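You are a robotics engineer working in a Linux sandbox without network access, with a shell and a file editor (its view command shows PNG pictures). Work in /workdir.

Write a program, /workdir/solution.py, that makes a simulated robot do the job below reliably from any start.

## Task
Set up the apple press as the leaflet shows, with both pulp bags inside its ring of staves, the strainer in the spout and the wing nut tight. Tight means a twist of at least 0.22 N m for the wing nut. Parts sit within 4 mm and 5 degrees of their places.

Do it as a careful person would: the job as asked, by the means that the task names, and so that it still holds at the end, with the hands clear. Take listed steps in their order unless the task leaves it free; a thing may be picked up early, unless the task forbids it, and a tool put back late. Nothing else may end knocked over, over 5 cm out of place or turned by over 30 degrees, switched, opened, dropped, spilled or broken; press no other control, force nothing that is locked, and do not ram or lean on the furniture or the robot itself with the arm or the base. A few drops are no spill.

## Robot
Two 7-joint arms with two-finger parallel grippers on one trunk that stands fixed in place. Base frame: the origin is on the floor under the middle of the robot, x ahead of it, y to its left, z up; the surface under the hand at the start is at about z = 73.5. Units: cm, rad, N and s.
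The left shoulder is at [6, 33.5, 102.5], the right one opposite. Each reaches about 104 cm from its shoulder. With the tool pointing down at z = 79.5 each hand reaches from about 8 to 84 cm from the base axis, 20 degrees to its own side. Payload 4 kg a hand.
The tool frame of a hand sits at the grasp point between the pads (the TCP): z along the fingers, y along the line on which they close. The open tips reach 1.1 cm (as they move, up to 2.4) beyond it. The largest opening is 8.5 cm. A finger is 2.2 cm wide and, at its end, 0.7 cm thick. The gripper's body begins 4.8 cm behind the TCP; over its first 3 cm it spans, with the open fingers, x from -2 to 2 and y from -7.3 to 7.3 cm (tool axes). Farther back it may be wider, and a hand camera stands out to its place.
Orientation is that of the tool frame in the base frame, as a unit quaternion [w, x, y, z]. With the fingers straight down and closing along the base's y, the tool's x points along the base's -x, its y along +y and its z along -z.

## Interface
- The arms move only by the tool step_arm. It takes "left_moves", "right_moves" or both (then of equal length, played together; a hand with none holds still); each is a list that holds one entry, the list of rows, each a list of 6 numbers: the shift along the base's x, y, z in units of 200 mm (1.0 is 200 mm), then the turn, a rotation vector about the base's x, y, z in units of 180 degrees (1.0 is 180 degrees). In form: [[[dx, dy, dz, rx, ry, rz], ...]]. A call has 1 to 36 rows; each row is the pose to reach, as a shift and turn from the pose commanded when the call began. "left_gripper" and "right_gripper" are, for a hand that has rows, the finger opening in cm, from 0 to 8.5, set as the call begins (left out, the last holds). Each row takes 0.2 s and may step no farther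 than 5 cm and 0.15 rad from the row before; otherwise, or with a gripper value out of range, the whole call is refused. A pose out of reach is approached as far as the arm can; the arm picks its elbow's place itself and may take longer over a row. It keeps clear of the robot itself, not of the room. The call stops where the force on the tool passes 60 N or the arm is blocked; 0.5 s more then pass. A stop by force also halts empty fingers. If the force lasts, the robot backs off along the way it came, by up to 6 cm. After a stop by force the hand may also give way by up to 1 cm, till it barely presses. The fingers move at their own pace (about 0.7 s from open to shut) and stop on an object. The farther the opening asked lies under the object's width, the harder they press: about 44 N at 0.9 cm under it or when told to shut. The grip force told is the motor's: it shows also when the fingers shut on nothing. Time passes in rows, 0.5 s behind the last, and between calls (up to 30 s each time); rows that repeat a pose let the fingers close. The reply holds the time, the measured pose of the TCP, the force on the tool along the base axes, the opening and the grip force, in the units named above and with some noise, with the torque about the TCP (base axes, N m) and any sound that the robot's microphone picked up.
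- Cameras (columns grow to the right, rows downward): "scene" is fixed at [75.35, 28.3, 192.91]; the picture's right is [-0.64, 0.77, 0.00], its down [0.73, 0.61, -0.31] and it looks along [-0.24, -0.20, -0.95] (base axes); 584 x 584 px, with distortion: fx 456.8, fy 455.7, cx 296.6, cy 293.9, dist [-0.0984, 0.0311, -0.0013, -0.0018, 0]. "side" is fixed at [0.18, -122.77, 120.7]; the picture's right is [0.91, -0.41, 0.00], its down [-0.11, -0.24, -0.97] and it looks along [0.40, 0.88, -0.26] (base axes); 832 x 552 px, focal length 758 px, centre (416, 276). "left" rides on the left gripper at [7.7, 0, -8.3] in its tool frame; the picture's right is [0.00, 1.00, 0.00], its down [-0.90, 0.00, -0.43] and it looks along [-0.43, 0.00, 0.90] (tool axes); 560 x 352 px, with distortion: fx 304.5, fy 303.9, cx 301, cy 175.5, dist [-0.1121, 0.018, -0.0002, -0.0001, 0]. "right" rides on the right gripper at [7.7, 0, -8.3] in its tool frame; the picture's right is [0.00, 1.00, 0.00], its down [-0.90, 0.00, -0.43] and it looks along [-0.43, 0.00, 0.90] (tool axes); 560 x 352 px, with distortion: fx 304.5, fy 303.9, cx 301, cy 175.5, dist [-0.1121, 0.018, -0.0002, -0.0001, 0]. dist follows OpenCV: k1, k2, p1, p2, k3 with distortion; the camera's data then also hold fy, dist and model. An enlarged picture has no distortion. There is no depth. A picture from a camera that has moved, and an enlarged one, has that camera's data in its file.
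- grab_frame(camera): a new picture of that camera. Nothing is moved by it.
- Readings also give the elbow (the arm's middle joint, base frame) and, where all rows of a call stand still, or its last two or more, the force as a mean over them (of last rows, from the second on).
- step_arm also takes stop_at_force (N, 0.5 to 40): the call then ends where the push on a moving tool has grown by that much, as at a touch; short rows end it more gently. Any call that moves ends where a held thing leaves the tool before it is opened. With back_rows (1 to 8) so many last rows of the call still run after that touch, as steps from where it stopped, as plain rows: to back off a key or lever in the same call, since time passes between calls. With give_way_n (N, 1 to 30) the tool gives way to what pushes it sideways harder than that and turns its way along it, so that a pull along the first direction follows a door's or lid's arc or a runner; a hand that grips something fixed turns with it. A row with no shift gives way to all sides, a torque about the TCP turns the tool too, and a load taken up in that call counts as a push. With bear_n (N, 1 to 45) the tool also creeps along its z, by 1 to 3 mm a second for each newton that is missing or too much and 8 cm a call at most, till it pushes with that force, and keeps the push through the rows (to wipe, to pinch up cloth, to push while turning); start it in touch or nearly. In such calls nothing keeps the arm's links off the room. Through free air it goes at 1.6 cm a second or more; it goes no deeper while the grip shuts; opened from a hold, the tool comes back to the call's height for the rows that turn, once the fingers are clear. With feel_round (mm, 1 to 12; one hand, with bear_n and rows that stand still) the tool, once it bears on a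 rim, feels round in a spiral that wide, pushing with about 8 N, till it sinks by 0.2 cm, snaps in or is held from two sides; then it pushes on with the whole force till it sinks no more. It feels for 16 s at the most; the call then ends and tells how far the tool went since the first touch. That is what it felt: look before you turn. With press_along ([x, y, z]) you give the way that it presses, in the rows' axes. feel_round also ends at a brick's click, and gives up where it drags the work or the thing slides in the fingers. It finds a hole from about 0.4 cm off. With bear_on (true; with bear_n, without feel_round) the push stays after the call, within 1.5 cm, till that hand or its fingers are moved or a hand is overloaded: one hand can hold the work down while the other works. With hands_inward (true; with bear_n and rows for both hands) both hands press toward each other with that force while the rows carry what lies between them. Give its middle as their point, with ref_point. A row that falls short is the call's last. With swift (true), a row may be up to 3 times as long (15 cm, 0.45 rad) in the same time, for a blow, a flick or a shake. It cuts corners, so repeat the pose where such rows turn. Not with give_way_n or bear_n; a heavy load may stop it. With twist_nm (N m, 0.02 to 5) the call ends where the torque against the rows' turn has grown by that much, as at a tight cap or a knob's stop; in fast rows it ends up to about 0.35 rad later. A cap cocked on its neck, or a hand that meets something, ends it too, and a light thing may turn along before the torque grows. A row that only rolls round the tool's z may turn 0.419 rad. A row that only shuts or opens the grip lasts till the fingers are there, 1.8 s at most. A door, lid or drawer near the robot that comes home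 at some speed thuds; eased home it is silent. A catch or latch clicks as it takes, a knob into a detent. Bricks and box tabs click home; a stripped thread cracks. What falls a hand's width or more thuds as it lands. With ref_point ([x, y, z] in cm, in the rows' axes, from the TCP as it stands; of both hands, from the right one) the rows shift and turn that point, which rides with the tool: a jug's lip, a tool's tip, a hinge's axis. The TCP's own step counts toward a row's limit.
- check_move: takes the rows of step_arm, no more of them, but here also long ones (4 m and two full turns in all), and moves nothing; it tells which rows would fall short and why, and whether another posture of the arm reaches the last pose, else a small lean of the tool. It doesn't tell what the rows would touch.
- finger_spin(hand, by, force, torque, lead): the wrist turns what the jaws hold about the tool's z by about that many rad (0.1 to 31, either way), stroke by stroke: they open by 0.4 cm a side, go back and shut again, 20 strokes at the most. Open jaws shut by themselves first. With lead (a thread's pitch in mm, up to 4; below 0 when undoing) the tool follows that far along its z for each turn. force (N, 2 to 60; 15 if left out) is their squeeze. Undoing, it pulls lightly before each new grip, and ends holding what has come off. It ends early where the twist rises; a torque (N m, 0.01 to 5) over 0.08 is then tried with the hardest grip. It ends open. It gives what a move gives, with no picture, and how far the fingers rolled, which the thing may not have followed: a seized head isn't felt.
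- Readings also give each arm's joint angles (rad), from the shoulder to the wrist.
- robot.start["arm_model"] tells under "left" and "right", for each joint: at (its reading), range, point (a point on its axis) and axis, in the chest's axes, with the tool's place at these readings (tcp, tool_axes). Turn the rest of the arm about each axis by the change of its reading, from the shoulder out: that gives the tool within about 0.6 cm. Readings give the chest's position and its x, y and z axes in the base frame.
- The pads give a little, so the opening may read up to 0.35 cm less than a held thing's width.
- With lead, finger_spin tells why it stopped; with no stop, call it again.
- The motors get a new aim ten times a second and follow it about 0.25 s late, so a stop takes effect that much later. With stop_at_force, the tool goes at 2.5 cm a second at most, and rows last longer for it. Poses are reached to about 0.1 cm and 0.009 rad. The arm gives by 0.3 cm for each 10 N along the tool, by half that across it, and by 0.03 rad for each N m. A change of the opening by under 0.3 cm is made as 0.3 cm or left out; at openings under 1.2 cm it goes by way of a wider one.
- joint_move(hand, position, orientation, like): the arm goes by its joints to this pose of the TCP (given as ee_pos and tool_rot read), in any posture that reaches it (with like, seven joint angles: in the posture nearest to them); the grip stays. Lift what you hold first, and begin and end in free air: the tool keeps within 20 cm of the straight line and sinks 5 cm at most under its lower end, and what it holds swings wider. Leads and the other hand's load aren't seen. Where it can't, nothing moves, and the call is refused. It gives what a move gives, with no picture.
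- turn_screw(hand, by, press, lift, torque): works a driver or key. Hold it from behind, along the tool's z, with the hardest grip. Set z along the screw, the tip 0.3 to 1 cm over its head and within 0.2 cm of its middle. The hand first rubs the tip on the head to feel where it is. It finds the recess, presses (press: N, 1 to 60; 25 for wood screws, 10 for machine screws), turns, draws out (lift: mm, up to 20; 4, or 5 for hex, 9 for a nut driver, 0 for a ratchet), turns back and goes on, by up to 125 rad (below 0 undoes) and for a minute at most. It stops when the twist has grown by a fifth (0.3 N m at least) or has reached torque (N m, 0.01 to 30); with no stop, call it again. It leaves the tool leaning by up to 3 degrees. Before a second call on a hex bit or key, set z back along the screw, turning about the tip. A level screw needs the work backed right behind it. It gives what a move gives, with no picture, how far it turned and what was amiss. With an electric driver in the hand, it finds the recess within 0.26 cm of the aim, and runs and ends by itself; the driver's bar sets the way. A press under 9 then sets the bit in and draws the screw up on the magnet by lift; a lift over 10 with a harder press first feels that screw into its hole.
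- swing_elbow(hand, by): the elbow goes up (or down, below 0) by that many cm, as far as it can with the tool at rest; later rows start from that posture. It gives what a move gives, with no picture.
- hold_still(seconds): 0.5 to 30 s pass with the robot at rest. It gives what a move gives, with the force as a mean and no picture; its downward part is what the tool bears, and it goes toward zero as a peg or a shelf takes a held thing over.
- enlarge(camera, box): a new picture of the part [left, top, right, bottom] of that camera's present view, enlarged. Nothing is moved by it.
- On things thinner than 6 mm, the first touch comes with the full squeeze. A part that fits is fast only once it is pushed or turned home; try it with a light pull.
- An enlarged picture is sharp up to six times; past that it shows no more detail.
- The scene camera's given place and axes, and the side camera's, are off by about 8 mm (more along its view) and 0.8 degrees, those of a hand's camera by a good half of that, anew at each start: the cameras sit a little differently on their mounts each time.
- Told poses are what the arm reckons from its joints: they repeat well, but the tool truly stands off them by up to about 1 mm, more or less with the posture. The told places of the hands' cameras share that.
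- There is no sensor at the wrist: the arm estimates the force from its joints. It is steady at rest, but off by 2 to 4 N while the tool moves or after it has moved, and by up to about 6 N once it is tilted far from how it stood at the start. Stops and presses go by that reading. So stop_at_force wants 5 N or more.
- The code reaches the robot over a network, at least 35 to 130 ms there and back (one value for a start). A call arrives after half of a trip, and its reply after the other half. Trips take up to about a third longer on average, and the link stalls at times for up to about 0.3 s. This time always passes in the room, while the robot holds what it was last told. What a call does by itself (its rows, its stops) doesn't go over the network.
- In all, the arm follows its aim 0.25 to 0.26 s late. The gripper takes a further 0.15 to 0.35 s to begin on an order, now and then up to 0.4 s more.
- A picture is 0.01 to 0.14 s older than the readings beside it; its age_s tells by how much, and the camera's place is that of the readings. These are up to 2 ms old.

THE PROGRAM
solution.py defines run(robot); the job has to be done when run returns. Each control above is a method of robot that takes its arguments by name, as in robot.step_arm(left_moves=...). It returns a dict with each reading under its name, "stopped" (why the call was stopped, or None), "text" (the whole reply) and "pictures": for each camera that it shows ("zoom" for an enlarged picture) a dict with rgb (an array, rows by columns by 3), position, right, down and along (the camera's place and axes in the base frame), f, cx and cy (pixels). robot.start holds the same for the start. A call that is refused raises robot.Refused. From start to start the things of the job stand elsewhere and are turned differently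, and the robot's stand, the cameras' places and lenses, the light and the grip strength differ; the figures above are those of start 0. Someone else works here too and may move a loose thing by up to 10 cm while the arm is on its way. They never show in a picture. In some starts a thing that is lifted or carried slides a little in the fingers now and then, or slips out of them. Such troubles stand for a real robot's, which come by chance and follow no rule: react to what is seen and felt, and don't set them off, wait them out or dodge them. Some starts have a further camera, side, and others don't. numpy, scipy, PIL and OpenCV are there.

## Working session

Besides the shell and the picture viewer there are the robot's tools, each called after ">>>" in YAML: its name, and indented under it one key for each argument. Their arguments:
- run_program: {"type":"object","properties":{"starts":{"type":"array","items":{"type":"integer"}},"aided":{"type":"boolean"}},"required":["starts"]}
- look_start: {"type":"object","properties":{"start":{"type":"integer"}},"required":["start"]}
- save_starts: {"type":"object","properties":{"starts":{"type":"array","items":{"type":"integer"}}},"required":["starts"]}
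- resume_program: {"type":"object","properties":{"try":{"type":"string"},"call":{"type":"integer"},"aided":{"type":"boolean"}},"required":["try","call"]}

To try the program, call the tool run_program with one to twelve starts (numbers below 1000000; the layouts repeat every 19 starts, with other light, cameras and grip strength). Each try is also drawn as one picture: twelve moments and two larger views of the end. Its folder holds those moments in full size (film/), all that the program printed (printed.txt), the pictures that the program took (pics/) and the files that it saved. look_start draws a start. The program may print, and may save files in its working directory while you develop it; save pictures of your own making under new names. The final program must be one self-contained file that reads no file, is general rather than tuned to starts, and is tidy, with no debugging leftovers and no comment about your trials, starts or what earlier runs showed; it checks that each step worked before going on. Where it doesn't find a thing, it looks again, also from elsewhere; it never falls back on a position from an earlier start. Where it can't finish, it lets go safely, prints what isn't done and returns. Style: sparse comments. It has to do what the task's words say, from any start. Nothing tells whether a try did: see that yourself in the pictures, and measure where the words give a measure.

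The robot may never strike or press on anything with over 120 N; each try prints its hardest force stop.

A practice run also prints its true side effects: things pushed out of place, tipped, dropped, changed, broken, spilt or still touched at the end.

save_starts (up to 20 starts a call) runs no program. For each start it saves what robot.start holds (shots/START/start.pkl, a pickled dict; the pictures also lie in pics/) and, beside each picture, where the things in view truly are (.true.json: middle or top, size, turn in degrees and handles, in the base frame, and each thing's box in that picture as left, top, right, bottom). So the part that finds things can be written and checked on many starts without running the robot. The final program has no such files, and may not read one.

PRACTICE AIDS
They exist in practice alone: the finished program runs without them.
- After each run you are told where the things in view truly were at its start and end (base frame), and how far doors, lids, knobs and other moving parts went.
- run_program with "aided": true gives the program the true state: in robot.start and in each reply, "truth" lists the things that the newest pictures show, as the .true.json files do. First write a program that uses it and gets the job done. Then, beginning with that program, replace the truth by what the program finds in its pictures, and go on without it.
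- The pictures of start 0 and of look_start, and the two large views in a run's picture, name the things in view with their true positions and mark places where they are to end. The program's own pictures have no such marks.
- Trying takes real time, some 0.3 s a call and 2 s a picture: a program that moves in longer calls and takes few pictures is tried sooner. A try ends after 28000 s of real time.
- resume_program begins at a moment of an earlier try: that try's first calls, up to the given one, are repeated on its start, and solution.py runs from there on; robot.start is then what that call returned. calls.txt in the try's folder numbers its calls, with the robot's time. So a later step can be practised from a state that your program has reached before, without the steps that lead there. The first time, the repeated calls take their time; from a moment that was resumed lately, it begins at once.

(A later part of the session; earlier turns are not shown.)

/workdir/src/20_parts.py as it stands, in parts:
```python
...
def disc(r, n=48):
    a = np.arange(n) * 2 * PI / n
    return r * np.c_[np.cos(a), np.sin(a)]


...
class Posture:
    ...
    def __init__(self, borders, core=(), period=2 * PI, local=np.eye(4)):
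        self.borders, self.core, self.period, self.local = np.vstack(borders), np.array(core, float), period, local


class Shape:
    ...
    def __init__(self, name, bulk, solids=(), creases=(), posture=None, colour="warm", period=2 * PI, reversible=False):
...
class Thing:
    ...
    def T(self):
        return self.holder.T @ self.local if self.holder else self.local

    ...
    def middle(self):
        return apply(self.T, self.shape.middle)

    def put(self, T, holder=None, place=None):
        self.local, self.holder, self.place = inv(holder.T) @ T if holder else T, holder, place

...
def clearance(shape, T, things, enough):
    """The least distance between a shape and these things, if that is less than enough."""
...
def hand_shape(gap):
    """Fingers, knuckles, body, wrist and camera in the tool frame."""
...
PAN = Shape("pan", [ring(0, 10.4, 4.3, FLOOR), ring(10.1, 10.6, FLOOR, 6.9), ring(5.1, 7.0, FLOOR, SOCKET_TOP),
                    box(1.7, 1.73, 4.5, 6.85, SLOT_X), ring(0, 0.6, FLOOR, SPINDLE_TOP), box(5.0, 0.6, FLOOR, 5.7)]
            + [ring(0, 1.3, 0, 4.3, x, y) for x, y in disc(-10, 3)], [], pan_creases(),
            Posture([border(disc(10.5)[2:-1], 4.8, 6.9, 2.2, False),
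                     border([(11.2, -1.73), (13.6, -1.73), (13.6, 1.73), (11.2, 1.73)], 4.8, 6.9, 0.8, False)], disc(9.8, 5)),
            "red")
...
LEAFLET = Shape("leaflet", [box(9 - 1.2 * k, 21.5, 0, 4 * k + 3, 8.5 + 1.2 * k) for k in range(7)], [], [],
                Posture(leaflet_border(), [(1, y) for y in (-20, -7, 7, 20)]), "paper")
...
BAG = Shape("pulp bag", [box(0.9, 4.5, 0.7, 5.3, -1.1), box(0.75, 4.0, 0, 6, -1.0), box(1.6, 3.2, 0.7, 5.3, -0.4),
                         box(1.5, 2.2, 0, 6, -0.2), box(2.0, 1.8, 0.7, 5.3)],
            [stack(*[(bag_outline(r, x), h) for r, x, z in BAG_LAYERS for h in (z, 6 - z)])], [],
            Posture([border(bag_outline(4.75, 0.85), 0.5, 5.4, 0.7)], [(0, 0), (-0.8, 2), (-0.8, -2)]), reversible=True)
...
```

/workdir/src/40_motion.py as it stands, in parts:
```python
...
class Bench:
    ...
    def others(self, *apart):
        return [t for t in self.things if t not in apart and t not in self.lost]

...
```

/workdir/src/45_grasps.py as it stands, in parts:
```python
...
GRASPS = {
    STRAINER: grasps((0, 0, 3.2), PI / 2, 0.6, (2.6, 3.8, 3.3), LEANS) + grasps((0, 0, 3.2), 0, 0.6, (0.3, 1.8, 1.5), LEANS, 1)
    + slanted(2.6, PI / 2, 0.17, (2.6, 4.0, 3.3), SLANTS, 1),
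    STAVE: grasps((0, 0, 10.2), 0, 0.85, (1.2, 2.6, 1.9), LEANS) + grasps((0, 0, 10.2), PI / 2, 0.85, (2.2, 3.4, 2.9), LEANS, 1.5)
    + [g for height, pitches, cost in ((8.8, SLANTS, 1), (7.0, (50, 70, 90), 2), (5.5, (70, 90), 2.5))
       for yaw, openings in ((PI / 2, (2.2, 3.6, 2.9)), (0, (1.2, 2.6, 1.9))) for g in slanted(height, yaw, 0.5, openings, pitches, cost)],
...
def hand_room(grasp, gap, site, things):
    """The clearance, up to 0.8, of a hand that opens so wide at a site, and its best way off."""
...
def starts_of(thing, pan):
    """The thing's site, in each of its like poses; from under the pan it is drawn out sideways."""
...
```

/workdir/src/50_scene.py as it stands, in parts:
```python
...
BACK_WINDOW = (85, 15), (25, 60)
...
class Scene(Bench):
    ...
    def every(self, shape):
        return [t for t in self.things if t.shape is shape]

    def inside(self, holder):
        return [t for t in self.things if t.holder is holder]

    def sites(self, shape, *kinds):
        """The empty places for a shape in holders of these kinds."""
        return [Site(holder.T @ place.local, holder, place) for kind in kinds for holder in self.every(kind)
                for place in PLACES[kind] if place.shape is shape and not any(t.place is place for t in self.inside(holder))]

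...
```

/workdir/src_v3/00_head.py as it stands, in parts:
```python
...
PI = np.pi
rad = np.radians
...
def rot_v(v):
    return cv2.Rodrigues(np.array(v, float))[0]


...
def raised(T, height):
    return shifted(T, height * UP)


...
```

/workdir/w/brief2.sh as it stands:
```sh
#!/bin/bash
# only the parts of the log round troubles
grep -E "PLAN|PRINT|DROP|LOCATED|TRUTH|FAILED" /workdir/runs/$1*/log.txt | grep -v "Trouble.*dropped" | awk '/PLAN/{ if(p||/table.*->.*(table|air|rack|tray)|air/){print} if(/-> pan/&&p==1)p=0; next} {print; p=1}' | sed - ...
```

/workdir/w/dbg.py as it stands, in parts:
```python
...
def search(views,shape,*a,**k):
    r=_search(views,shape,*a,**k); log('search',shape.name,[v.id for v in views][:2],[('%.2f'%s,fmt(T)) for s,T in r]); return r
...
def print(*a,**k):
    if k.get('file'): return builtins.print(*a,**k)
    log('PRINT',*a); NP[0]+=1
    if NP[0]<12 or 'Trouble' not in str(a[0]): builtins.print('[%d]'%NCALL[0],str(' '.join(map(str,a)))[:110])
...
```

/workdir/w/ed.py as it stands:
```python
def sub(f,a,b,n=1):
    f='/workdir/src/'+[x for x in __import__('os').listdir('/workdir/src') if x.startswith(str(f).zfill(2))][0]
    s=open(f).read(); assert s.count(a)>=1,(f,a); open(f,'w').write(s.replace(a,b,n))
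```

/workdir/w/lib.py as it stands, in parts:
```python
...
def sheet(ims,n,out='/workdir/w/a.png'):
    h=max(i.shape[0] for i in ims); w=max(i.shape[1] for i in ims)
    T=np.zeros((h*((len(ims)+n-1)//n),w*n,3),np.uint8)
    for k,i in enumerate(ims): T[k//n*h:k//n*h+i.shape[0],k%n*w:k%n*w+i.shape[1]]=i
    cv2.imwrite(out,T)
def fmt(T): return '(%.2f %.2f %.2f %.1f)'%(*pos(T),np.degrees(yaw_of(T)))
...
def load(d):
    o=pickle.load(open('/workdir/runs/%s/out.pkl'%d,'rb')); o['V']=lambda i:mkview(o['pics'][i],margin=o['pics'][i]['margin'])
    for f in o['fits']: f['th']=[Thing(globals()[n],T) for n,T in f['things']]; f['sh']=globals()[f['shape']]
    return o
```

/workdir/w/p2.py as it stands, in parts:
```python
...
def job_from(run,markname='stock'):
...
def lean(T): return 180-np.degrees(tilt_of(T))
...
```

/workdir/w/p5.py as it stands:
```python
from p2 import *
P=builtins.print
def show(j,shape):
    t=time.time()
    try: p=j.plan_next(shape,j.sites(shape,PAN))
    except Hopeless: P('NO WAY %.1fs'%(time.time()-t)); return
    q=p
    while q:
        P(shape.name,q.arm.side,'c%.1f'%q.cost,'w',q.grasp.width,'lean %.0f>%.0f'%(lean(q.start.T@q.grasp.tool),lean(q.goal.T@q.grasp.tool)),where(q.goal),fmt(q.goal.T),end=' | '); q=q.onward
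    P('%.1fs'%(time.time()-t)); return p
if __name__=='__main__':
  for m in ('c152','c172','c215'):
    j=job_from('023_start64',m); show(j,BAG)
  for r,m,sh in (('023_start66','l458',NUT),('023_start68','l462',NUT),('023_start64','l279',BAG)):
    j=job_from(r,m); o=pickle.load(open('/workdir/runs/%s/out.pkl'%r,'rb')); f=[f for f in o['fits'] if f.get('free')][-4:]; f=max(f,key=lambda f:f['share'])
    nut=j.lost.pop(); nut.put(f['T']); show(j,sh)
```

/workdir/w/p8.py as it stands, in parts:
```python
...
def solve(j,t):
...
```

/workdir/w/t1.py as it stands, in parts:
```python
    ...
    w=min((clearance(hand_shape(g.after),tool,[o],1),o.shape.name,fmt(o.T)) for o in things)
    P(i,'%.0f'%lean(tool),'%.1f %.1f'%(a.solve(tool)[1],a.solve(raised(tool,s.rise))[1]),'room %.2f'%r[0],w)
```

```bash
cd /workdir; ls shots | tr '\n' ' '; python - <<'E'
import json,glob
for s in range(19):
    fs=glob.glob('/workdir/shots/%d/pics/*scene*.true.json'%s)
    if not fs: continue
    d=json.load(open(fs[0]))
    d=d if isinstance(d,list) else d.get('things',d)
    print(s,[(x['name'][:8],[round(v) for v in (x.get('centre') or x.get('middle') or x.get('top'))],x.get('turn_deg',x.get('turn',x.get('yaw')))) for x in d if any(k in x['name'] for k in('leaf','jug','card','sheet'))], len(d))
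print(d[0])
E
grep -h "search leaflet" runs/02[3-6]*/log.txt | cut -c1-170
```

```text
0 1 10 11 12 13 14 15 16 17 18 2 3 4 5 6 7 8 9 0 [] 16
1 [] 16
2 [] 16
3 [] 16
4 [] 16
5 [] 16
6 [] 16
7 [] 16
8 [] 16
9 [] 16
10 [] 16
11 [] 16
12 [] 16
13 [] 16
14 [] 16
15 [] 16
16 [] 16
17 [] 16
18 [] 16
{'name': 'apple press pan', 'centre': [64.3, 1.6, 83.4], 'size': [21.0, 24.8, 19.7], 'yaw': -89.0, 'tilt': 0, 'foot_top_z': [73.5, 93.2], 'box': [233, 268, 328, 347]}
[42] search leaflet [0, 1] [('0.81', '(77.87 -11.27 73.50 y2.5 t0.0)'), ('0.34', '(96.13 -40.99 73.50 y-150.0 t0.0)'), ('0.30', '(94.39 38.12 73.50 y-166.0 t0.0)')]
[45] search leaflet [0, 1] [('0.85', '(72.16 -13.64 73.50 y7.5 t0.0)'), ('0.47', '(94.97 -37.28 73.50 y81.5 t0.0)'), ('0.32', '(97.22 48.25 73.50 y-144.3 t0.0)')]
[45] search leaflet [0, 1] [('0.82', '(70.06 -15.63 73.50 y10.0 t0.0)'), ('0.49', '(94.01 -39.45 73.50 y80.9 t0.0)'), ('0.23', '(104.74 13.36 73.50 y140.0 t0.0)')]
[44] search leaflet [0, 1] [('0.75', '(72.54 -13.60 73.50 y8.5 t0.0)'), ('0.49', '(95.86 -36.51 73.50 y83.3 t0.0)'), ('0.24', '(99.80 8.64 73.50 y130.0 t0.0)')]
[44] search leaflet [0, 1] [('0.65', '(90.29 -10.86 73.50 y-8.5 t0.0)'), ('0.23', '(99.21 -41.01 73.50 y-150.0 t0.0)'), ('0.18', '(84.68 37.22 73.50 y58.5 t0.0)')]
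[45] search leaflet [0, 1] [('0.87', '(71.62 -9.20 73.50 y-4.5 t0.0)'), ('0.51', '(97.20 -35.51 73.50 y80.0 t0.0)'), ('0.24', '(59.62 42.19 73.50 y-110.0 t0.0)')]
[44] search leaflet [0, 1] [('0.89', '(85.73 -23.58 73.50 y2.5 t0.0)'), ('0.21', '(100.40 9.33 73.50 y-50.5 t0.0)'), ('0.20', '(85.40 42.46 73.50 y-90.0 t0.0)')]
[42] search leaflet [0, 1] [('0.84', '(71.63 -17.40 73.50 y-12.5 t0.0)'), ('0.26', '(99.89 -36.38 73.50 y124.3 t0.0)'), ('0.22', '(76.28 51.69 73.50 y99.5 t0.0)')]
[42] search leaflet [0, 1] [('0.97', '(83.59 -22.83 73.50 y-6.0 t0.0)'), ('0.21', '(99.27 11.96 73.50 y149.2 t0.0)'), ('0.11', '(108.14 -44.45 73.50 y68.0 t0.0)')]
[45] search leaflet [0, 1] [('0.74', '(79.21 -27.00 73.50 y-11.5 t0.0)'), ('0.26', '(105.36 -46.04 73.50 y120.5 t0.0)'), ('0.19', '(102.65 0.79 73.50 y-70.0 t0.0)')]
[43] search leaflet [0, 1] [('0.70', '(81.88 -5.52 73.50 y-4.0 t0.0)'), ('0.28', '(94.76 -39.28 73.50 y-160.0 t0.0)'), ('0.19', '(85.41 45.29 73.50 y79.5 t0.0)')]
[47] search leaflet [0, 1] [('0.84', '(68.72 -16.45 73.50 y-4.0 t0.0)'), ('0.26', '(99.21 51.60 73.50 y-119.3 t0.0)'), ('0.25', '(97.91 -40.48 73.50 y52.5 t0.0)')]
[43] search leaflet [0, 1] [('0.45', '(91.72 -5.26 73.50 y180.0 t0.0)'), ('0.26', '(95.52 -40.95 73.50 y-169.8 t0.0)'), ('0.22', '(86.17 59.98 73.50 y-94.0 t0.0)')]
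[44] search leaflet [0, 1] [('0.75', '(84.69 -13.63 73.50 y1.5 t0.0)'), ('0.27', '(89.04 68.67 73.50 y134.0 t0.0)'), ('0.27', '(98.70 -42.61 73.50 y-141.5 t0.0)')]
[43] search leaflet [0, 1] [('0.91', '(82.67 -12.31 73.50 y-7.5 t0.0)'), ('0.37', '(95.60 -44.60 73.50 y-160.0 t0.0)'), ('0.23', '(92.81 48.22 73.50 y-92.0 t0.0)')]
[45] search leaflet [0, 1] [('0.74', '(82.00 -24.46 73.50 y8.5 t0.0)'), ('0.21', '(89.91 38.33 73.50 y-110.0 t0.0)'), ('0.17', '(99.64 2.66 73.50 y121.6 t0.0)')]
[44] search leaflet [0, 1] [('0.76', '(71.06 -25.01 73.50 y6.0 t0.0)'), ('0.34', '(84.30 9.81 73.50 y-50.0 t0.0)'), ('0.28', '(101.75 -40.42 73.50 y120.5 t0.0)')]
[42] search leaflet [0, 1] [('0.96', '(76.01 -16.45 73.50 y-4.0 t0.0)'), ('0.49', '(93.76 -44.59 73.50 y70.0 t0.0)'), ('0.26', '(95.80 38.83 73.50 y-159.7 t0.0)')]
[43] search leaflet [0, 1] [('0.85', '(72.69 -10.38 73.50 y-11.5 t0.0)'), ('0.54', '(95.00 -40.19 73.50 y70.0 t0.0)'), ('0.22', '(83.94 19.63 73.50 y-150.0 t0.0)')]
[42] search leaflet [0, 1] [('0.90', '(77.87 -11.21 73.50 y2.5 t0.0)'), ('0.38', '(96.07 -41.20 73.50 y-150.0 t0.0)'), ('0.29', '(95.62 38.95 73.50 y-160.8 t0.0)')]
```

```bash
cd /workdir/w; cat > t2.py <<'E'
from lib import *
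o=load('026_start72')
ims=[]
for i in range(9):
    v=o['V'](i); ims.append(cv2.resize(v.rgb[:,:,::-1],None,fx=.75,fy=.75))
sheet(ims,3)
E
python t2.py; grep "search jug" ../runs/026*/log.txt | cut -c1-200
```

```text
../runs/026_start70/log.txt:[43] search jug [0, 1] [('0.36', '(70.37 53.08 73.50 y0.0 t0.0)'), ('0.30', '(62.41 33.15 73.50 y0.0 t0.0)'), ('0.23', '(62.38 -7.00 73.50 y0.0 t0.0)')]
../runs/026_start71/log.txt:[47] search jug [0, 1] [('0.74', '(86.14 58.47 73.50 y0.0 t0.0)'), ('0.10', '(84.62 -44.05 73.50 y0.0 t0.0)')]
../runs/026_start72/log.txt:[43] search jug [0, 1] [('0.35', '(69.37 57.12 73.50 y0.0 t0.0)'), ('0.30', '(61.28 35.66 73.50 y0.0 t0.0)'), ('0.24', '(60.07 -3.25 73.50 y0.0 t0.0)')]
../runs/026_start73/log.txt:[44] search jug [0, 1] [('0.30', '(62.29 -7.10 73.50 y0.0 t0.0)'), ('0.27', '(66.74 33.82 73.50 y0.0 t0.0)')]
../runs/026_start74/log.txt:[43] search jug [0, 1] [('0.27', '(62.21 -5.79 73.50 y0.0 t0.0)'), ('0.26', '(63.55 36.68 73.50 y0.0 t0.0)')]
../runs/026_start75/log.txt:[45] search jug [0, 1] [('0.33', '(65.43 21.29 73.50 y0.0 t0.0)'), ('0.28', '(68.77 -16.79 73.50 y0.0 t0.0)')]
../runs/026_start76/log.txt:[44] search jug [0, 1] [('0.76', '(86.02 48.37 73.50 y0.0 t0.0)')]
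../runs/026_start77/log.txt:[42] search jug [0, 1] [('0.19', '(84.72 52.57 73.50 y0.0 t0.0)'), ('0.16', '(60.79 -12.68 73.50 y0.0 t0.0)'), ('0.05', '(74.11 34.24 73.50 y0.0 t0.0)')]
../runs/026_start78/log.txt:[43] search jug [0, 1] [('0.73', '(85.88 49.00 73.50 y0.0 t0.0)'), ('0.24', '(59.53 23.16 73.50 y0.0 t0.0)')]
../runs/026_start79/log.txt:[42] search jug [0, 1] [('0.36', '(64.10 -7.92 73.50 y0.0 t0.0)'), ('0.28', '(61.07 31.72 73.50 y0.0 t0.0)')]Traceback (most recent call last):
  File "/workdir/w/t2.py", line 2, in <module>
    o=load('026_start72')
  File "/workdir/w/lib.py", line 23, in load
    for f in o['fits']: f['th']=[Thing(globals()[n],T) for n,T in f['things']]; f['sh']=globals()[f['shape']]
                                       ~~~~~~~~~^^^
KeyError: 'JUNK26'
```

View /workdir/w/a.png

```text
The path /workdir/w/a.png does not exist. Please provide a valid path.
```

```bash
cd /workdir/w; sed -i "s/Thing(globals()\[n\],T) for n,T in f\['things'\]\]/Thing(globals()[n],T) for n,T in f['things'] if n in globals()]/" lib.py; python t2.py
```

```text
(no output)
```

View /workdir/w/a.png

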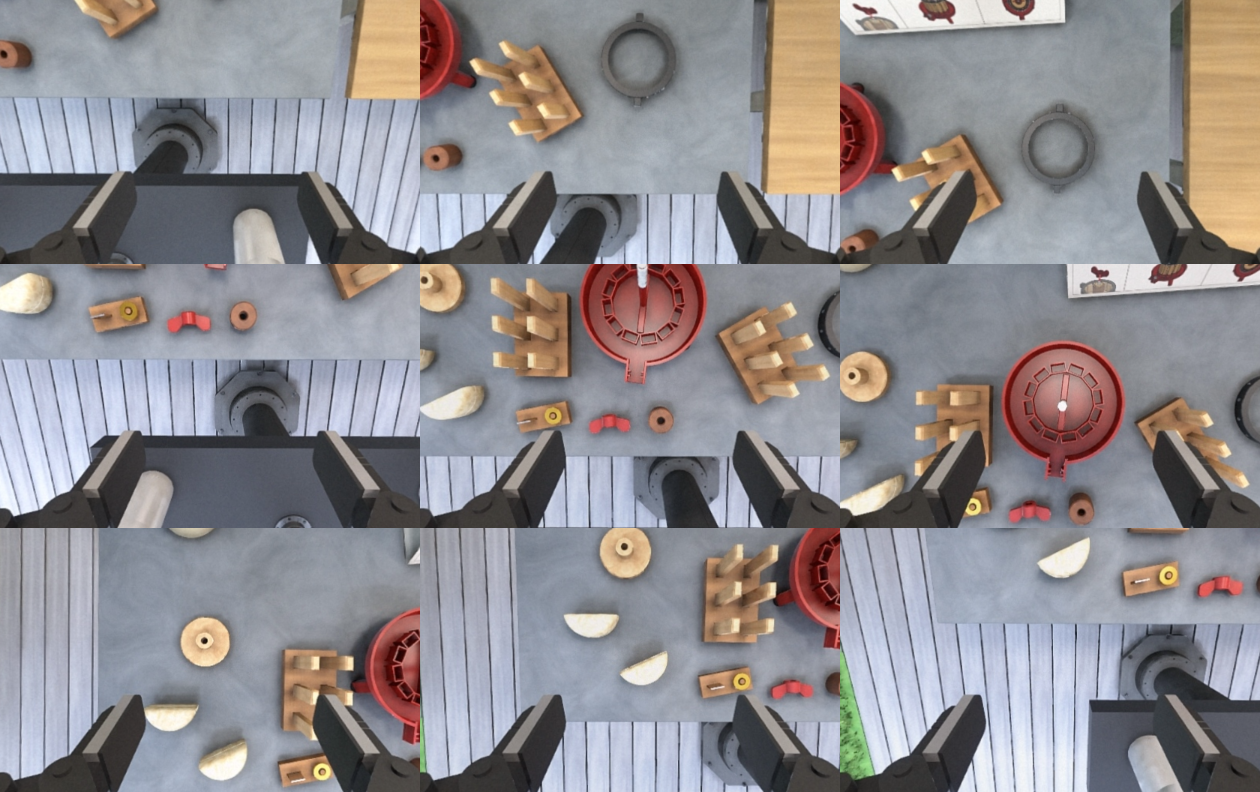

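```bash
cd /workdir/w; cat > /tmp/e.py <<'E'
from ed import sub
sub(20,'''    def __init__(self, borders, core=(), period=2 * PI, local=np.eye(4)):
        self.borders, self.core, self.period, self.local = np.vstack(borders), np.array(core, float), period, local
''','''    def __init__(self, borders, core=(), yaws=(0, 360), local=np.eye(4)):
        self.borders, self.core, self.local = np.vstack(borders), np.array(core, float), local
        self.yaws = rad(np.arange(*yaws, 10))
''')
sub(20,'''LYING = rot_v((-PI / 2, 0, 0))
''','''LYING = rot_v((-PI / 2, 0, 0))
ROUND, HALF_TURN, FACING = (0, 1), (0, 180), (-40, 41)
''')
sub(20,"disc(9.8, 5)),\n            \"red\")","disc(9.8, 5), ROUND),\n            \"red\")")
sub(20,"disc(3, 5), PI), period=PI)","disc(3, 5), HALF_TURN), period=PI)")
sub(20,"[(0, 1.2), (0, -1.2)], PI), period=PI)","[(0, 1.2), (0, -1.2)], HALF_TURN), period=PI)")
sub(20,"disc(3, 5), 0), period=0)","disc(3, 5), ROUND), period=0)",2)
sub(20,"(-20, -7, 7, 20)]), \"paper\")","(-20, -7, 7, 20)], FACING), \"paper\")")
sub(20,"1.9, 0.3, 2.0)], period=0)","1.9, 0.3, 2.0)], (), ROUND)")
sub(20,"disc(1.6, 5), 0)","disc(1.6, 5), ROUND)")
sub(30,"for yaw in np.arange(0, 0.1 if shape is PAN else posture.period or 0.1, rad(10)):","for yaw in posture.yaws:")
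sub(30,"if posture.period else np.zeros(1)","if len(posture.yaws) > 1 else np.zeros(1)")
sub(50,"(66, 0)], []","(66, -9)], []")
E
python /tmp/e.py 2>&1 || PYTHONPATH=. python /tmp/e.py; grep -n "Posture(" ../src/20_parts.py | cut -c1-60 | wc -l
cat > t2.py <<'E'
from lib import *
for r in ('026_start72','026_start70','023_start64'):
  o=load(r); V=[o['V'](i) for i in range(9)]
  print([('%.2f'%s,fmt(T)) for s,T in search(V,LEAFLET,*BACK_WINDOW)])
E
python t2.py; cd ..; for s in 73 78 77; do w/brief2.sh 026_start$s 700; done
```

```text
Traceback (most recent call last):
  File "/tmp/e.py", line 1, in <module>
    from ed import sub
ModuleNotFoundError: No module named 'ed'
10
[('0.82', '(87.06 -5.38 73.50 4.0)'), ('0.15', '(77.55 71.18 73.50 -42.7)'), ('0.11', '(97.40 -39.39 73.50 30.0)')]
[('0.62', '(81.73 -6.12 73.50 -4.0)'), ('0.17', '(94.56 -39.66 73.50 44.0)'), ('0.15', '(78.15 67.69 73.50 -44.7)')]
[('0.27', '(91.74 -11.44 73.50 -10.0)'), ('0.18', '(80.12 64.63 73.50 -41.5)'), ('0.11', '(92.28 -45.23 73.50 9.3)')]

[90] DROP bag swing 44.3 48.1 97.9  | [107] LOCATED bag t90.0 [48.1  55.6 75.5 ] table err 0.0 | [107] bag left c1.6 w 3.9 g 41 table 20 -> pan 20
[116] DROP bag up 57.9 57.2 95.8  | [133] LOCATED bag t90.0 [48.0 55.7  75.5 ] table err 0.1 | [133] PRINT HOPELESS there is no way to bring the bag to its place | [134] PRINT drops pulp  pulp  seated 2 tight False

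 | [72] !strainer slipped out of the fingers | [130] LOCATED strainer t83.9 [50.4  1.5 80.8] table err 21.1 | [130] PRINT HOPELESS there is no way to bring the strainer to its place | [130] bag left c1.6 w 3.9 g 17 table 20 -> pan 20
[141] DROP bag swing 33.4 35.6 95.0  | [158] LOCATED bag t90.0 [39.6 34.3  75.5 ] table err 0.0 | [158] bag left c1.8 w 3.9 g 5 table 20 -> pan 20 | [167] !bag was missed | [184] LOCATED bag t90.0 [39.6 34.2 75.5 ] table err 0.0 | [184] PRINT HOPELESS there is no way to bring the bag to its place | [185] PRINT drops strai* pulp  seated 2 tight False


[91] DROP bag swing 70.4 23.0 95.9  | [108] LOCATED bag t90.0 [75.4 17.8 75.5 ] table err 0.0 | [108] bag left c3.1 w 3.9 g 5 table 20 -> pan 20
[118] DROP bag swing 58.3 12.6 97.0  | [135] LOCATED bag t90.0 [53.7 22.5 75.5 ] table err 0.0 | [135] bag left c7.7 w 6.0 g 66 table 0 -> air 90 | [147] bag right c1.9 w 3.9 g 29 air 20 -> pan 20 | [168] PRINT HOPELESS there is no way to bring the bag to its place | [171] PRINT drops pulp  pulp  seated 3 tight False
```

```bash
cd /workdir; grep -E "MARK|PLAN|LOCATED|free|PRINT|DROP|TRUTH" runs/026_start73/log.txt | sed -n 8,40p | cut -c1-170; echo;  grep -E "MARK|PLAN|LOCATED|PRINT|DROP|TRUTH" runs/026_start78/log.txt | sed -n 1,40p | cut -c1-190; sed -n '/^\[158\] PLAN/,/^\[168\]/p' runs/026_start78/log.txt | cut -c1-200
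```

```text
[99] free pulp bag [32, 33, 34, 35] 0.52 [46.76 55.25 76.75] tilt 10
[99] free pulp bag [32, 33, 34, 35] 1.00 [48.13 55.73 75.5 ] tilt 90
[99] free pulp bag [32, 33, 34, 35] 1.00 [48.13 55.73 75.5 ] tilt 90
[99] free pulp bag [32, 33, 34, 35] 1.00 [48.13 55.73 75.5 ] tilt 90
[99] free pulp bag [32, 33, 34, 35] 1.00 [48.13 55.73 75.5 ] tilt 90
[99] free pulp bag [32, 33, 34, 35] 1.00 [48.13 55.73 75.5 ] tilt 90
[99] free pulp bag [32, 33, 34, 35] 0.46 [30.8  58.85 75.5 ] tilt 90
[107] free pulp bag [36, 37, 38, 39] 1.01 [48.1  55.66 75.5 ] tilt 90
[107] free pulp bag [36, 37, 38, 39] 1.01 [48.1  55.66 75.5 ] tilt 90
[107] free pulp bag [36, 37, 38, 39] 1.01 [48.1  55.66 75.5 ] tilt 90
[107] free pulp bag [36, 37, 38, 39] 1.01 [48.1  55.66 75.5 ] tilt 90
[107] LOCATED pulp bag (46.80 52.96 75.50 y153.4 t90.0) [48.1  55.66 75.5 ] table
[107] TRUTH pulp bag [48.1 55.6 75.5] err 0.06
[107] MARK c107
[107] PLAN pulp bag left cost 1.6 w 3.9 g 41 table (59.74 55.98 79.82 y161.2 t20.0) pull [0. 0.] -> pan (63.64 9.92 84.82 y5.1 t20.0) slack 0
[116] DROP pulp bag up (57.95 57.25 95.82 y66.1 t5.8)
[116] PRINT Trouble: the pulp bag dropped up
[116] MARK l116
[125] free pulp bag [41, 42, 43, 44] 0.91 [62.17 56.91 76.5 ] tilt 0
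[125] free pulp bag [41, 42, 43, 44] 0.07 [75.28 34.54 76.5 ] tilt 0
[125] free pulp bag [41, 42, 43, 44] 1.00 [48.15 55.62 75.5 ] tilt 90
[125] free pulp bag [41, 42, 43, 44] 1.00 [48.15 55.62 75.5 ] tilt 90
[125] free pulp bag [41, 42, 43, 44] 1.00 [48.15 55.62 75.5 ] tilt 90
[125] free pulp bag [41, 42, 43, 44] 1.00 [48.15 55.62 75.5 ] tilt 90
[125] free pulp bag [41, 42, 43, 44] 1.00 [48.15 55.62 75.5 ] tilt 90
[125] free pulp bag [41, 42, 43, 44] 0.81 [48.13 55.86 79.29] tilt 85
[133] free pulp bag [45, 46, 47, 48] 1.01 [48.09 55.7  75.5 ] tilt 90
[133] free pulp bag [45, 46, 47, 48] 1.01 [48.09 55.7  75.5 ] tilt 90
[133] free pulp bag [45, 46, 47, 48] 1.01 [48.09 55.7  75.5 ] tilt 90
[133] free pulp bag [45, 46, 47, 48] 1.01 [48.09 55.7  75.5 ] tilt 90
[133] LOCATED pulp bag (49.41 58.39 75.50 y163.2 t90.0) [48.09 55.7  75.5 ] table
[133] TRUTH pulp bag [48.1 55.6 75.5] err 0.10
[133] PRINT HOPELESS there is no way to bring the pulp bag to its place

[62] MARK c62
[62] PLAN strainer left cost 0.1 w 2.6 g 0 tray (41.07 28.26 78.88 y-3.2 t0.0) pull [0. 0.] -> pan (42.34 5.98 83.48 y173.2 t0.0) slack 0
[72] PRINT Trouble: the strainer slipped out of the fingers
[72] MARK l72
[130] LOCATED strainer (49.00 0.37 80.61 y127.9 t83.9) [50.49  1.53 80.81] table
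[130] TRUTH strainer [38.4 17.8 74.8] err 21.14
[130] PRINT HOPELESS there is no way to bring the strainer to its place
[130] MARK c130
[130] PLAN pulp bag left cost 1.6 w 3.9 g 17 table (33.32 37.06 79.82 y30.2 t20.0) pull [0. 0.] -> pan (51.83 7.72 84.82 y173.2 t20.0) slack 0
[141] DROP pulp bag swing (33.40 35.67 95.09 y-84.9 t4.8)
[141] PRINT Trouble: the pulp bag dropped swing
[141] MARK l141
[158] LOCATED pulp bag (41.62 32.04 75.50 y-142.3 t90.0) [39.65 34.3  75.5 ] table
[158] TRUTH pulp bag [39.6 34.3 75.5] err 0.05
[158] MARK c158
[158] PLAN pulp bag left cost 1.8 w 3.9 g 5 table (43.69 43.15 79.82 y72.5 t20.0) pull [0. 0.] -> pan (51.83 7.72 84.82 y-6.8 t20.0) slack 0
[167] PRINT Trouble: the pulp bag was missed
[167] MARK l167
[184] LOCATED pulp bag (41.63 32.03 75.50 y53.9 t90.0) [39.65 34.29 75.5 ] table
[184] TRUTH pulp bag [39.6 34.3 75.5] err 0.06
[184] PRINT HOPELESS there is no way to bring the pulp bag to its place
[185] PRINT drops strai* pulp  seated 2 tight False
[158] PLAN pulp bag left cost 1.8 w 3.9 g 5 table (43.69 43.15 79.82 y72.5 t20.0) pull [0. 0.] -> pan (51.83 7.72 84.82 y-6.8 t20.0) slack 0
[159]   step l 2 {'left_gripper': 5.6} t423 [42.09 46.3  93.04] g 5.63 F [ 0.1 -0.6  2.1] M [0.58 0.09 0.09] q [-1.   0.8 -0.4  1.5 -0.3  1.5  2.1]  
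[160]   join l   t430 [36.88 45.94 86.29] g 5.63 F [-0.9  0.6  1.5] M [ 0.06 -0.32 -0.07] q [-0.7  0.6 -0.5  1.8  0.3  1.2  0. ]  
[161]   join l   t437 [43.67 43.16 87.39] g 5.63 F [-1.9  0.9  0.9] M [-0.24 -0.44 -0.09] q [-0.5  0.5 -0.6  2.1  0.9  0.8 -2. ]  
[162]   step l 3  t438 [43.64 43.18 84.79] g 5.63 F [-0.4 -0.4  2.6] M [ 0.05 -0.23  0.09] q [-0.4  0.5 -0.5  2.1  1.   0.7 -2.1]  
[163] fit pulp bag pics [66] (44.57 45.83 73.50 y162.4 t0.0) moved [0.05 0.03 0.  ] [ 0.    0.   -0.12] sup 0.96
[164]   step l 4 {'stop_at_force': 9} t442 [43.74 43.16 79.83] g 5.63 F [-1.   0.2  1.4] M [-0.1  -0.21  0.09] q [-0.3  0.6 -0.4  2.2  1.2  0.6 -2.3]  
[165]   step l 2 {'left_gripper': 2.4} t443 [43.74 43.16 79.83] g 2.44 F [-1.1  0.   1.5] M [-0.08 -0.24  0.08] q [-0.3  0.6 -0.4  2.2  1.2  0.6 -2.3]  
[166]   step l 2 {'left_gripper': 5.6} t445 [43.74 43.16 79.84] g 5.63 F [-1.1  0.2  1.4] M [-0.1  -0.25  0.09] q [-0.3  0.6 -0.4  2.2  1.2  0.6 -2.3]  
[167]   step l 4  t446 [43.73 43.18 84.84] g 5.63 F [-1.3 -0.3 -0.4] M [ 0.02 -0.56 -0.18] q [-0.4  0.5 -0.6  2.1  1.   0.7 -2.1]  
[167] PRINT Trouble: the pulp bag was missed
[167] MARK l167
[167] LOCATE pulp bag (44.57 45.83 73.50 y162.4 t0.0)
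[168]   step l 2 {'left_gripper': 8.5} t448 [43.73 43.18 84.83] g 8.51 F [-1.4 -0.2 -0.1] M [ 0.   -0.55 -0.19] q [-0.4  0.5 -0.6  2.1  1.   0.7 -2.1]  
```

```bash
cd /workdir/w; sed -n '/^\[168\]/,/^\[184\] LOCATED/p' ../runs/026_start78/log.txt | grep -E "free|search" | cut -c1-150; cat multi.py; python multi.py 026_start78:66,67,68,69,57,58
```

```text
[176] search pulp bag [67, 68] [('0.98', '(48.86 38.50 73.50 y-177.5 t0.0)'), ('0.50', '(64.59 24.11 73.50 y-130.0 t0.0)'), ('0.30', '(21.65 63.30 73.
[176] free pulp bag [67, 68, 69, 70] 0.98 [48.79 38.66 76.5 ] tilt 0
[176] free pulp bag [67, 68, 69, 70] 0.14 [64.97 24.11 76.21] tilt 17
[176] free pulp bag [67, 68, 69, 70] 0.10 [21.55 63.5  76.5 ] tilt 0
[176] free pulp bag [67, 68, 69, 70] 1.00 [39.6  34.35 75.5 ] tilt 90
[176] free pulp bag [67, 68, 69, 70] 1.00 [39.6  34.36 75.5 ] tilt 90
[176] free pulp bag [67, 68, 69, 70] 1.00 [39.6  34.35 75.5 ] tilt 90
[176] free pulp bag [67, 68, 69, 70] 1.00 [39.6  34.35 75.5 ] tilt 90
[176] free pulp bag [67, 68, 69, 70] 1.00 [39.6  34.35 75.5 ] tilt 90
[176] free pulp bag [67, 68, 69, 70] 1.00 [39.6  34.36 75.5 ] tilt 90
[184] free pulp bag [71, 72, 73, 74] 1.02 [39.65 34.29 75.5 ] tilt 90
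[184] free pulp bag [71, 72, 73, 74] 1.02 [39.66 34.29 75.5 ] tilt 90
[184] free pulp bag [71, 72, 73, 74] 1.02 [39.65 34.29 75.5 ] tilt 90
[184] free pulp bag [71, 72, 73, 74] 1.02 [39.65 34.29 75.5 ] tilt 90
import sys
from lib import *
ims=[]
for a in sys.argv[1:]:
    d,idx=a.split(':'); o=pickle.load(open(glob.glob('/workdir/runs/%s*/out.pkl'%d)[0] if '_' in d else d,'rb'))
    for i in map(int,idx.split(',')):
        p=o['pics'][i]; v=mkview(p,margin=p['margin']); im=v.rgb[:,:,::-1].copy()
        for k,f in enumerate([f for f in o['fits'] if i in f['pics']][-3:]):
            for u in f['uv'][f['pics'].index(i)]: cv2.circle(im,(int(u[0]*16),int(u[1]*16)),12,[(0,255,0),(255,255,0),(255,0,255)][k],-1,cv2.LINE_AA,4)
        cv2.putText(im,'%s %d c%d'%(d,i,p['call']),(3,14),0,.5,(0,255,255),1); ims.append(im)
sheet(ims,3 if len(ims)!=4 else 2)
```

View /workdir/w/a.png

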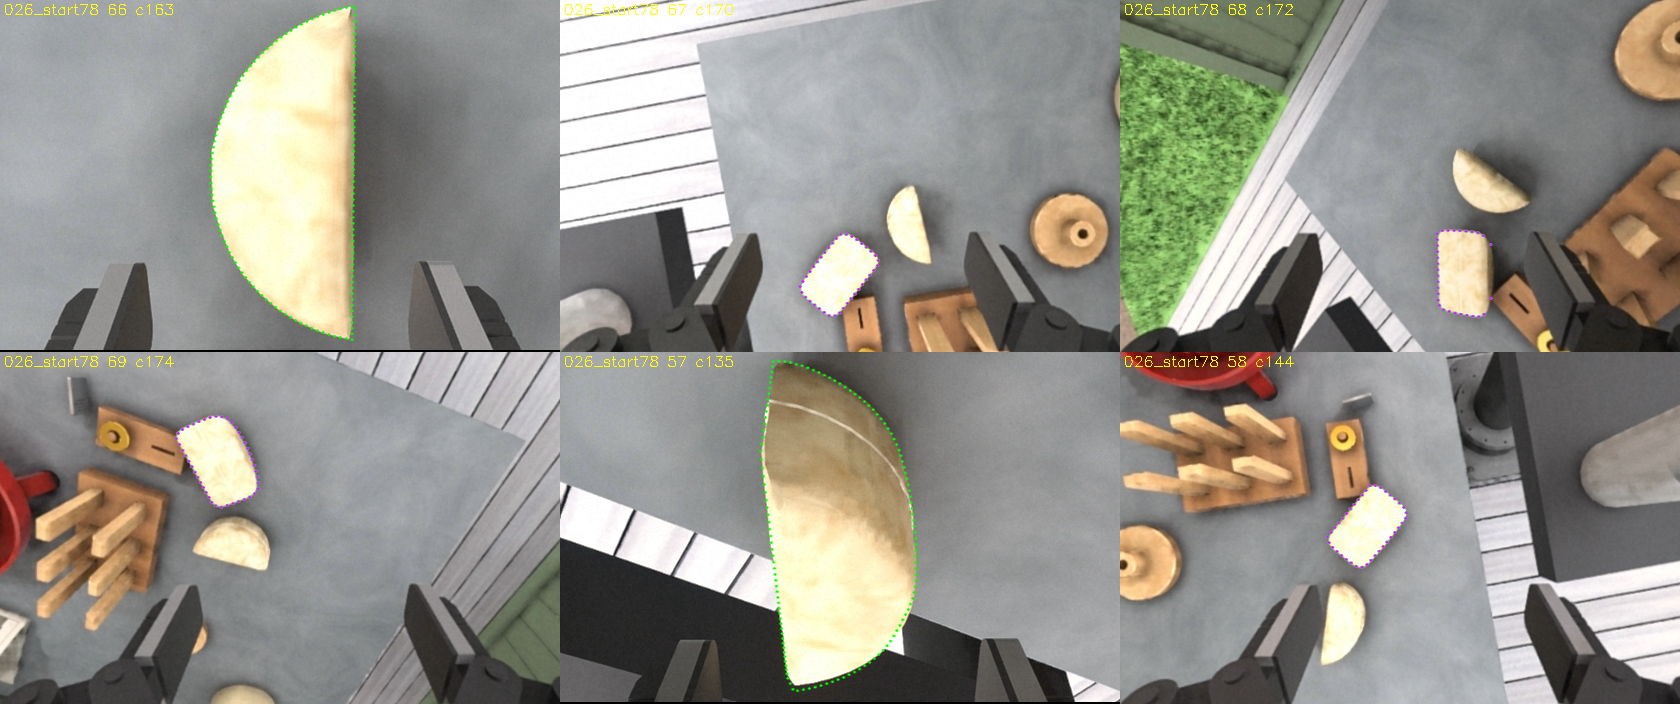

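```bash
cd /workdir/w; grep MARK ../runs/026_start77/log.txt | tr '\n' ' '; cat > t3.py <<'E'
from p5 import *
j=job_from('026_start77','c135')
for t in j.inside(None): P(t.shape.name,fmt(t.T),t.T[2,:3])
b=max(j.every(BAG),key=lambda t:t.middle[0]); o=[t for t in j.every(BAG) if t is not b][0]
s=j.sites(BAG,PAN)[0]; o.put(s.T,j.pan,s.place)
things=j.others(b); starts=starts_of(b,j.pan)
for a in j.arms:
  for i,g in enumerate(GRASPS[BAG]):
    for s in starts:
      tool=s.T@g.tool
      if lean(tool)<95 and a.solve(tool)[1]<9:
        r=hand_room(g,g.before,s,things)
        w=min((round(clearance(hand_shape(g.before),tool,[o],1),2),o.shape.name) for o in things)
        P(a.side,i,g.width,'%.0f'%lean(tool),'%.1f %.1f'%(a.solve(tool)[1],a.solve(raised(tool,s.rise))[1]),'room %.2f'%r[0],w)
E
python t3.py | head -70; python multi.py 026_start77:32,33,36,37
```

```text
[62] MARK c62 [80] MARK c80 [91] MARK l91 [108] MARK c108 [118] MARK l118 [135] MARK c135 pan (56.84 8.31 73.50 y-179.5 t0.0) [0. 0. 1.]
leaflet (76.01 -16.45 73.50 y-4.0 t0.0) [0. 0. 1.]
rack (54.14 33.59 73.50 y170.2 t0.0) [0. 0. 1.]
rack (52.00 -11.75 73.50 y-4.9 t0.0) [0. 0. 1.]
plate (50.07 51.43 73.50 y0.0 t0.0) [0. 0. 1.]
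tray (37.56 31.69 73.50 y102.0 t0.0) [0. 0. 1.]
wing nut (35.27 -19.54 74.90 y136.8 t90.0) [ 0. -1.  0.]
pulp bag (73.02 19.57 75.50 y54.9 t90.0) [-1.  0.  0.]
pulp bag (52.35 19.94 75.50 y150.6 t90.0) [-1.  0.  0.]
hoop (55.53 -32.26 73.50 y94.2 t0.0) [0. 0. 1.]
block (66.32 -11.58 73.50 y0.0 t0.0) [0. 0. 1.]
left 0 3.9 90 0.6 0.6 room -7.85 (np.float64(-5.15), 'tray')
left 1 3.9 90 0.8 1.0 room -7.85 (np.float64(-5.01), 'tray')
left 2 3.9 90 1.3 1.4 room -7.85 (np.float64(-4.3), 'tray')
left 3 3.9 90 0.7 0.7 room -7.85 (np.float64(-3.83), 'pan')
left 4 3.9 90 0.6 0.6 room -7.85 (np.float64(-5.23), 'tray')
left 5 3.9 90 0.8 1.0 room -7.85 (np.float64(-5.14), 'tray')
left 6 3.9 90 1.2 1.3 room -7.85 (np.float64(-3.95), 'tray')
left 7 3.9 90 0.7 0.7 room -7.85 (np.float64(-3.8), 'pan')
left 8 3.9 90 0.6 0.6 room -7.85 (np.float64(-5.21), 'tray')
left 9 3.9 90 0.8 1.0 room -7.85 (np.float64(-5.11), 'tray')
left 10 3.9 90 1.2 1.3 room -7.85 (np.float64(-4.04), 'tray')
left 11 3.9 90 0.7 0.7 room -7.85 (np.float64(-3.82), 'pan')
left 12 3.9 90 0.6 0.6 room -7.85 (np.float64(-5.15), 'tray')
left 13 3.9 90 0.8 1.0 room -7.85 (np.float64(-5.01), 'tray')
left 14 3.9 90 1.3 1.4 room -7.85 (np.float64(-4.3), 'tray')
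left 15 3.9 90 0.7 0.7 room -7.85 (np.float64(-3.83), 'pan')
left 16 3.9 90 0.6 0.6 room -7.85 (np.float64(-5.23), 'tray')
left 17 3.9 90 0.8 1.0 room -7.85 (np.float64(-5.14), 'tray')
left 18 3.9 90 1.2 1.3 room -7.85 (np.float64(-3.95), 'tray')
left 19 3.9 90 0.7 0.7 room -7.85 (np.float64(-3.8), 'pan')
left 20 3.9 90 0.6 0.6 room -7.85 (np.float64(-5.21), 'tray')
left 21 3.9 90 0.8 1.0 room -7.85 (np.float64(-5.11), 'tray')
left 22 3.9 90 1.2 1.3 room -7.85 (np.float64(-4.04), 'tray')
left 23 3.9 90 0.7 0.7 room -7.85 (np.float64(-3.82), 'pan')
left 24 3.9 90 0.1 0.1 room -7.85 (np.float64(-4.32), 'rack')
left 25 3.9 90 0.1 0.1 room -7.85 (np.float64(-3.8), 'rack')
left 26 3.9 90 0.0 0.0 room -7.85 (np.float64(-3.94), 'plate')
left 27 3.9 90 0.0 0.0 room -7.85 (np.float64(-1.48), 'plate')
left 28 3.9 90 0.1 0.1 room -7.85 (np.float64(-4.24), 'rack')
left 29 3.9 90 0.1 0.1 room -7.85 (np.float64(-3.89), 'plate')
left 30 3.9 90 0.0 0.0 room -7.85 (np.float64(-3.69), 'plate')
left 31 3.9 90 0.0 0.0 room -7.85 (np.float64(-1.15), 'plate')
left 32 3.9 90 0.1 0.1 room -7.85 (np.float64(-4.26), 'rack')
left 33 3.9 90 0.1 0.1 room -7.85 (np.float64(-3.85), 'plate')
left 34 3.9 90 0.0 0.0 room -7.85 (np.float64(-3.67), 'plate')
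left 35 3.9 90 0.0 0.0 room -7.85 (np.float64(-1.24), 'plate')
left 36 3.9 90 0.1 0.1 room -7.85 (np.float64(-4.32), 'rack')
left 37 3.9 90 0.1 0.1 room -7.85 (np.float64(-3.8), 'rack')
left 38 3.9 90 0.0 0.0 room -7.85 (np.float64(-3.94), 'plate')
left 39 3.9 90 0.0 0.0 room -7.85 (np.float64(-1.48), 'plate')
left 40 3.9 90 0.1 0.1 room -7.85 (np.float64(-4.24), 'rack')
left 41 3.9 90 0.1 0.1 room -7.85 (np.float64(-3.89), 'plate')
left 42 3.9 90 0.0 0.0 room -7.85 (np.float64(-3.69), 'plate')
left 43 3.9 90 0.0 0.0 room -7.85 (np.float64(-1.15), 'plate')
left 44 3.9 90 0.1 0.1 room -7.85 (np.float64(-4.26), 'rack')
left 45 3.9 90 0.1 0.1 room -7.85 (np.float64(-3.85), 'plate')
left 46 3.9 90 0.0 0.0 room -7.85 (np.float64(-3.67), 'plate')
left 47 3.9 90 0.0 0.0 room -7.85 (np.float64(-1.24), 'plate')
left 48 4.05 90 0.3 0.4 room -7.85 (np.float64(-5.86), 'rack')
left 49 4.05 90 0.2 0.2 room -7.85 (np.float64(-5.73), 'rack')
left 50 4.05 90 0.5 0.6 room -7.85 (np.float64(-5.42), 'rack')
left 51 4.05 90 0.1 0.1 room -7.85 (np.float64(-3.88), 'rack')
left 52 4.05 90 0.8 0.9 room -7.85 (np.float64(-4.15), 'tray')
left 53 4.05 90 0.0 0.0 room -7.85 (np.float64(-3.26), 'plate')
left 54 4.05 90 1.2 1.3 room -7.85 (np.float64(-4.45), 'tray')
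left 55 4.05 90 0.3 0.4 room -7.85 (np.float64(-5.86), 'rack')
left 56 4.05 90 0.5 0.6 room -7.85 (np.float64(-5.42), 'rack')
left 57 4.05 90 0.2 0.2 room -7.85 (np.float64(-5.73), 'rack')
left 58 4.05 90 0.8 0.9 room -7.85 (np.float64(-4.15), 'tray')Exception ignored on flushing sys.stdout:
BrokenPipeError: [Errno 32] Broken pipe
```

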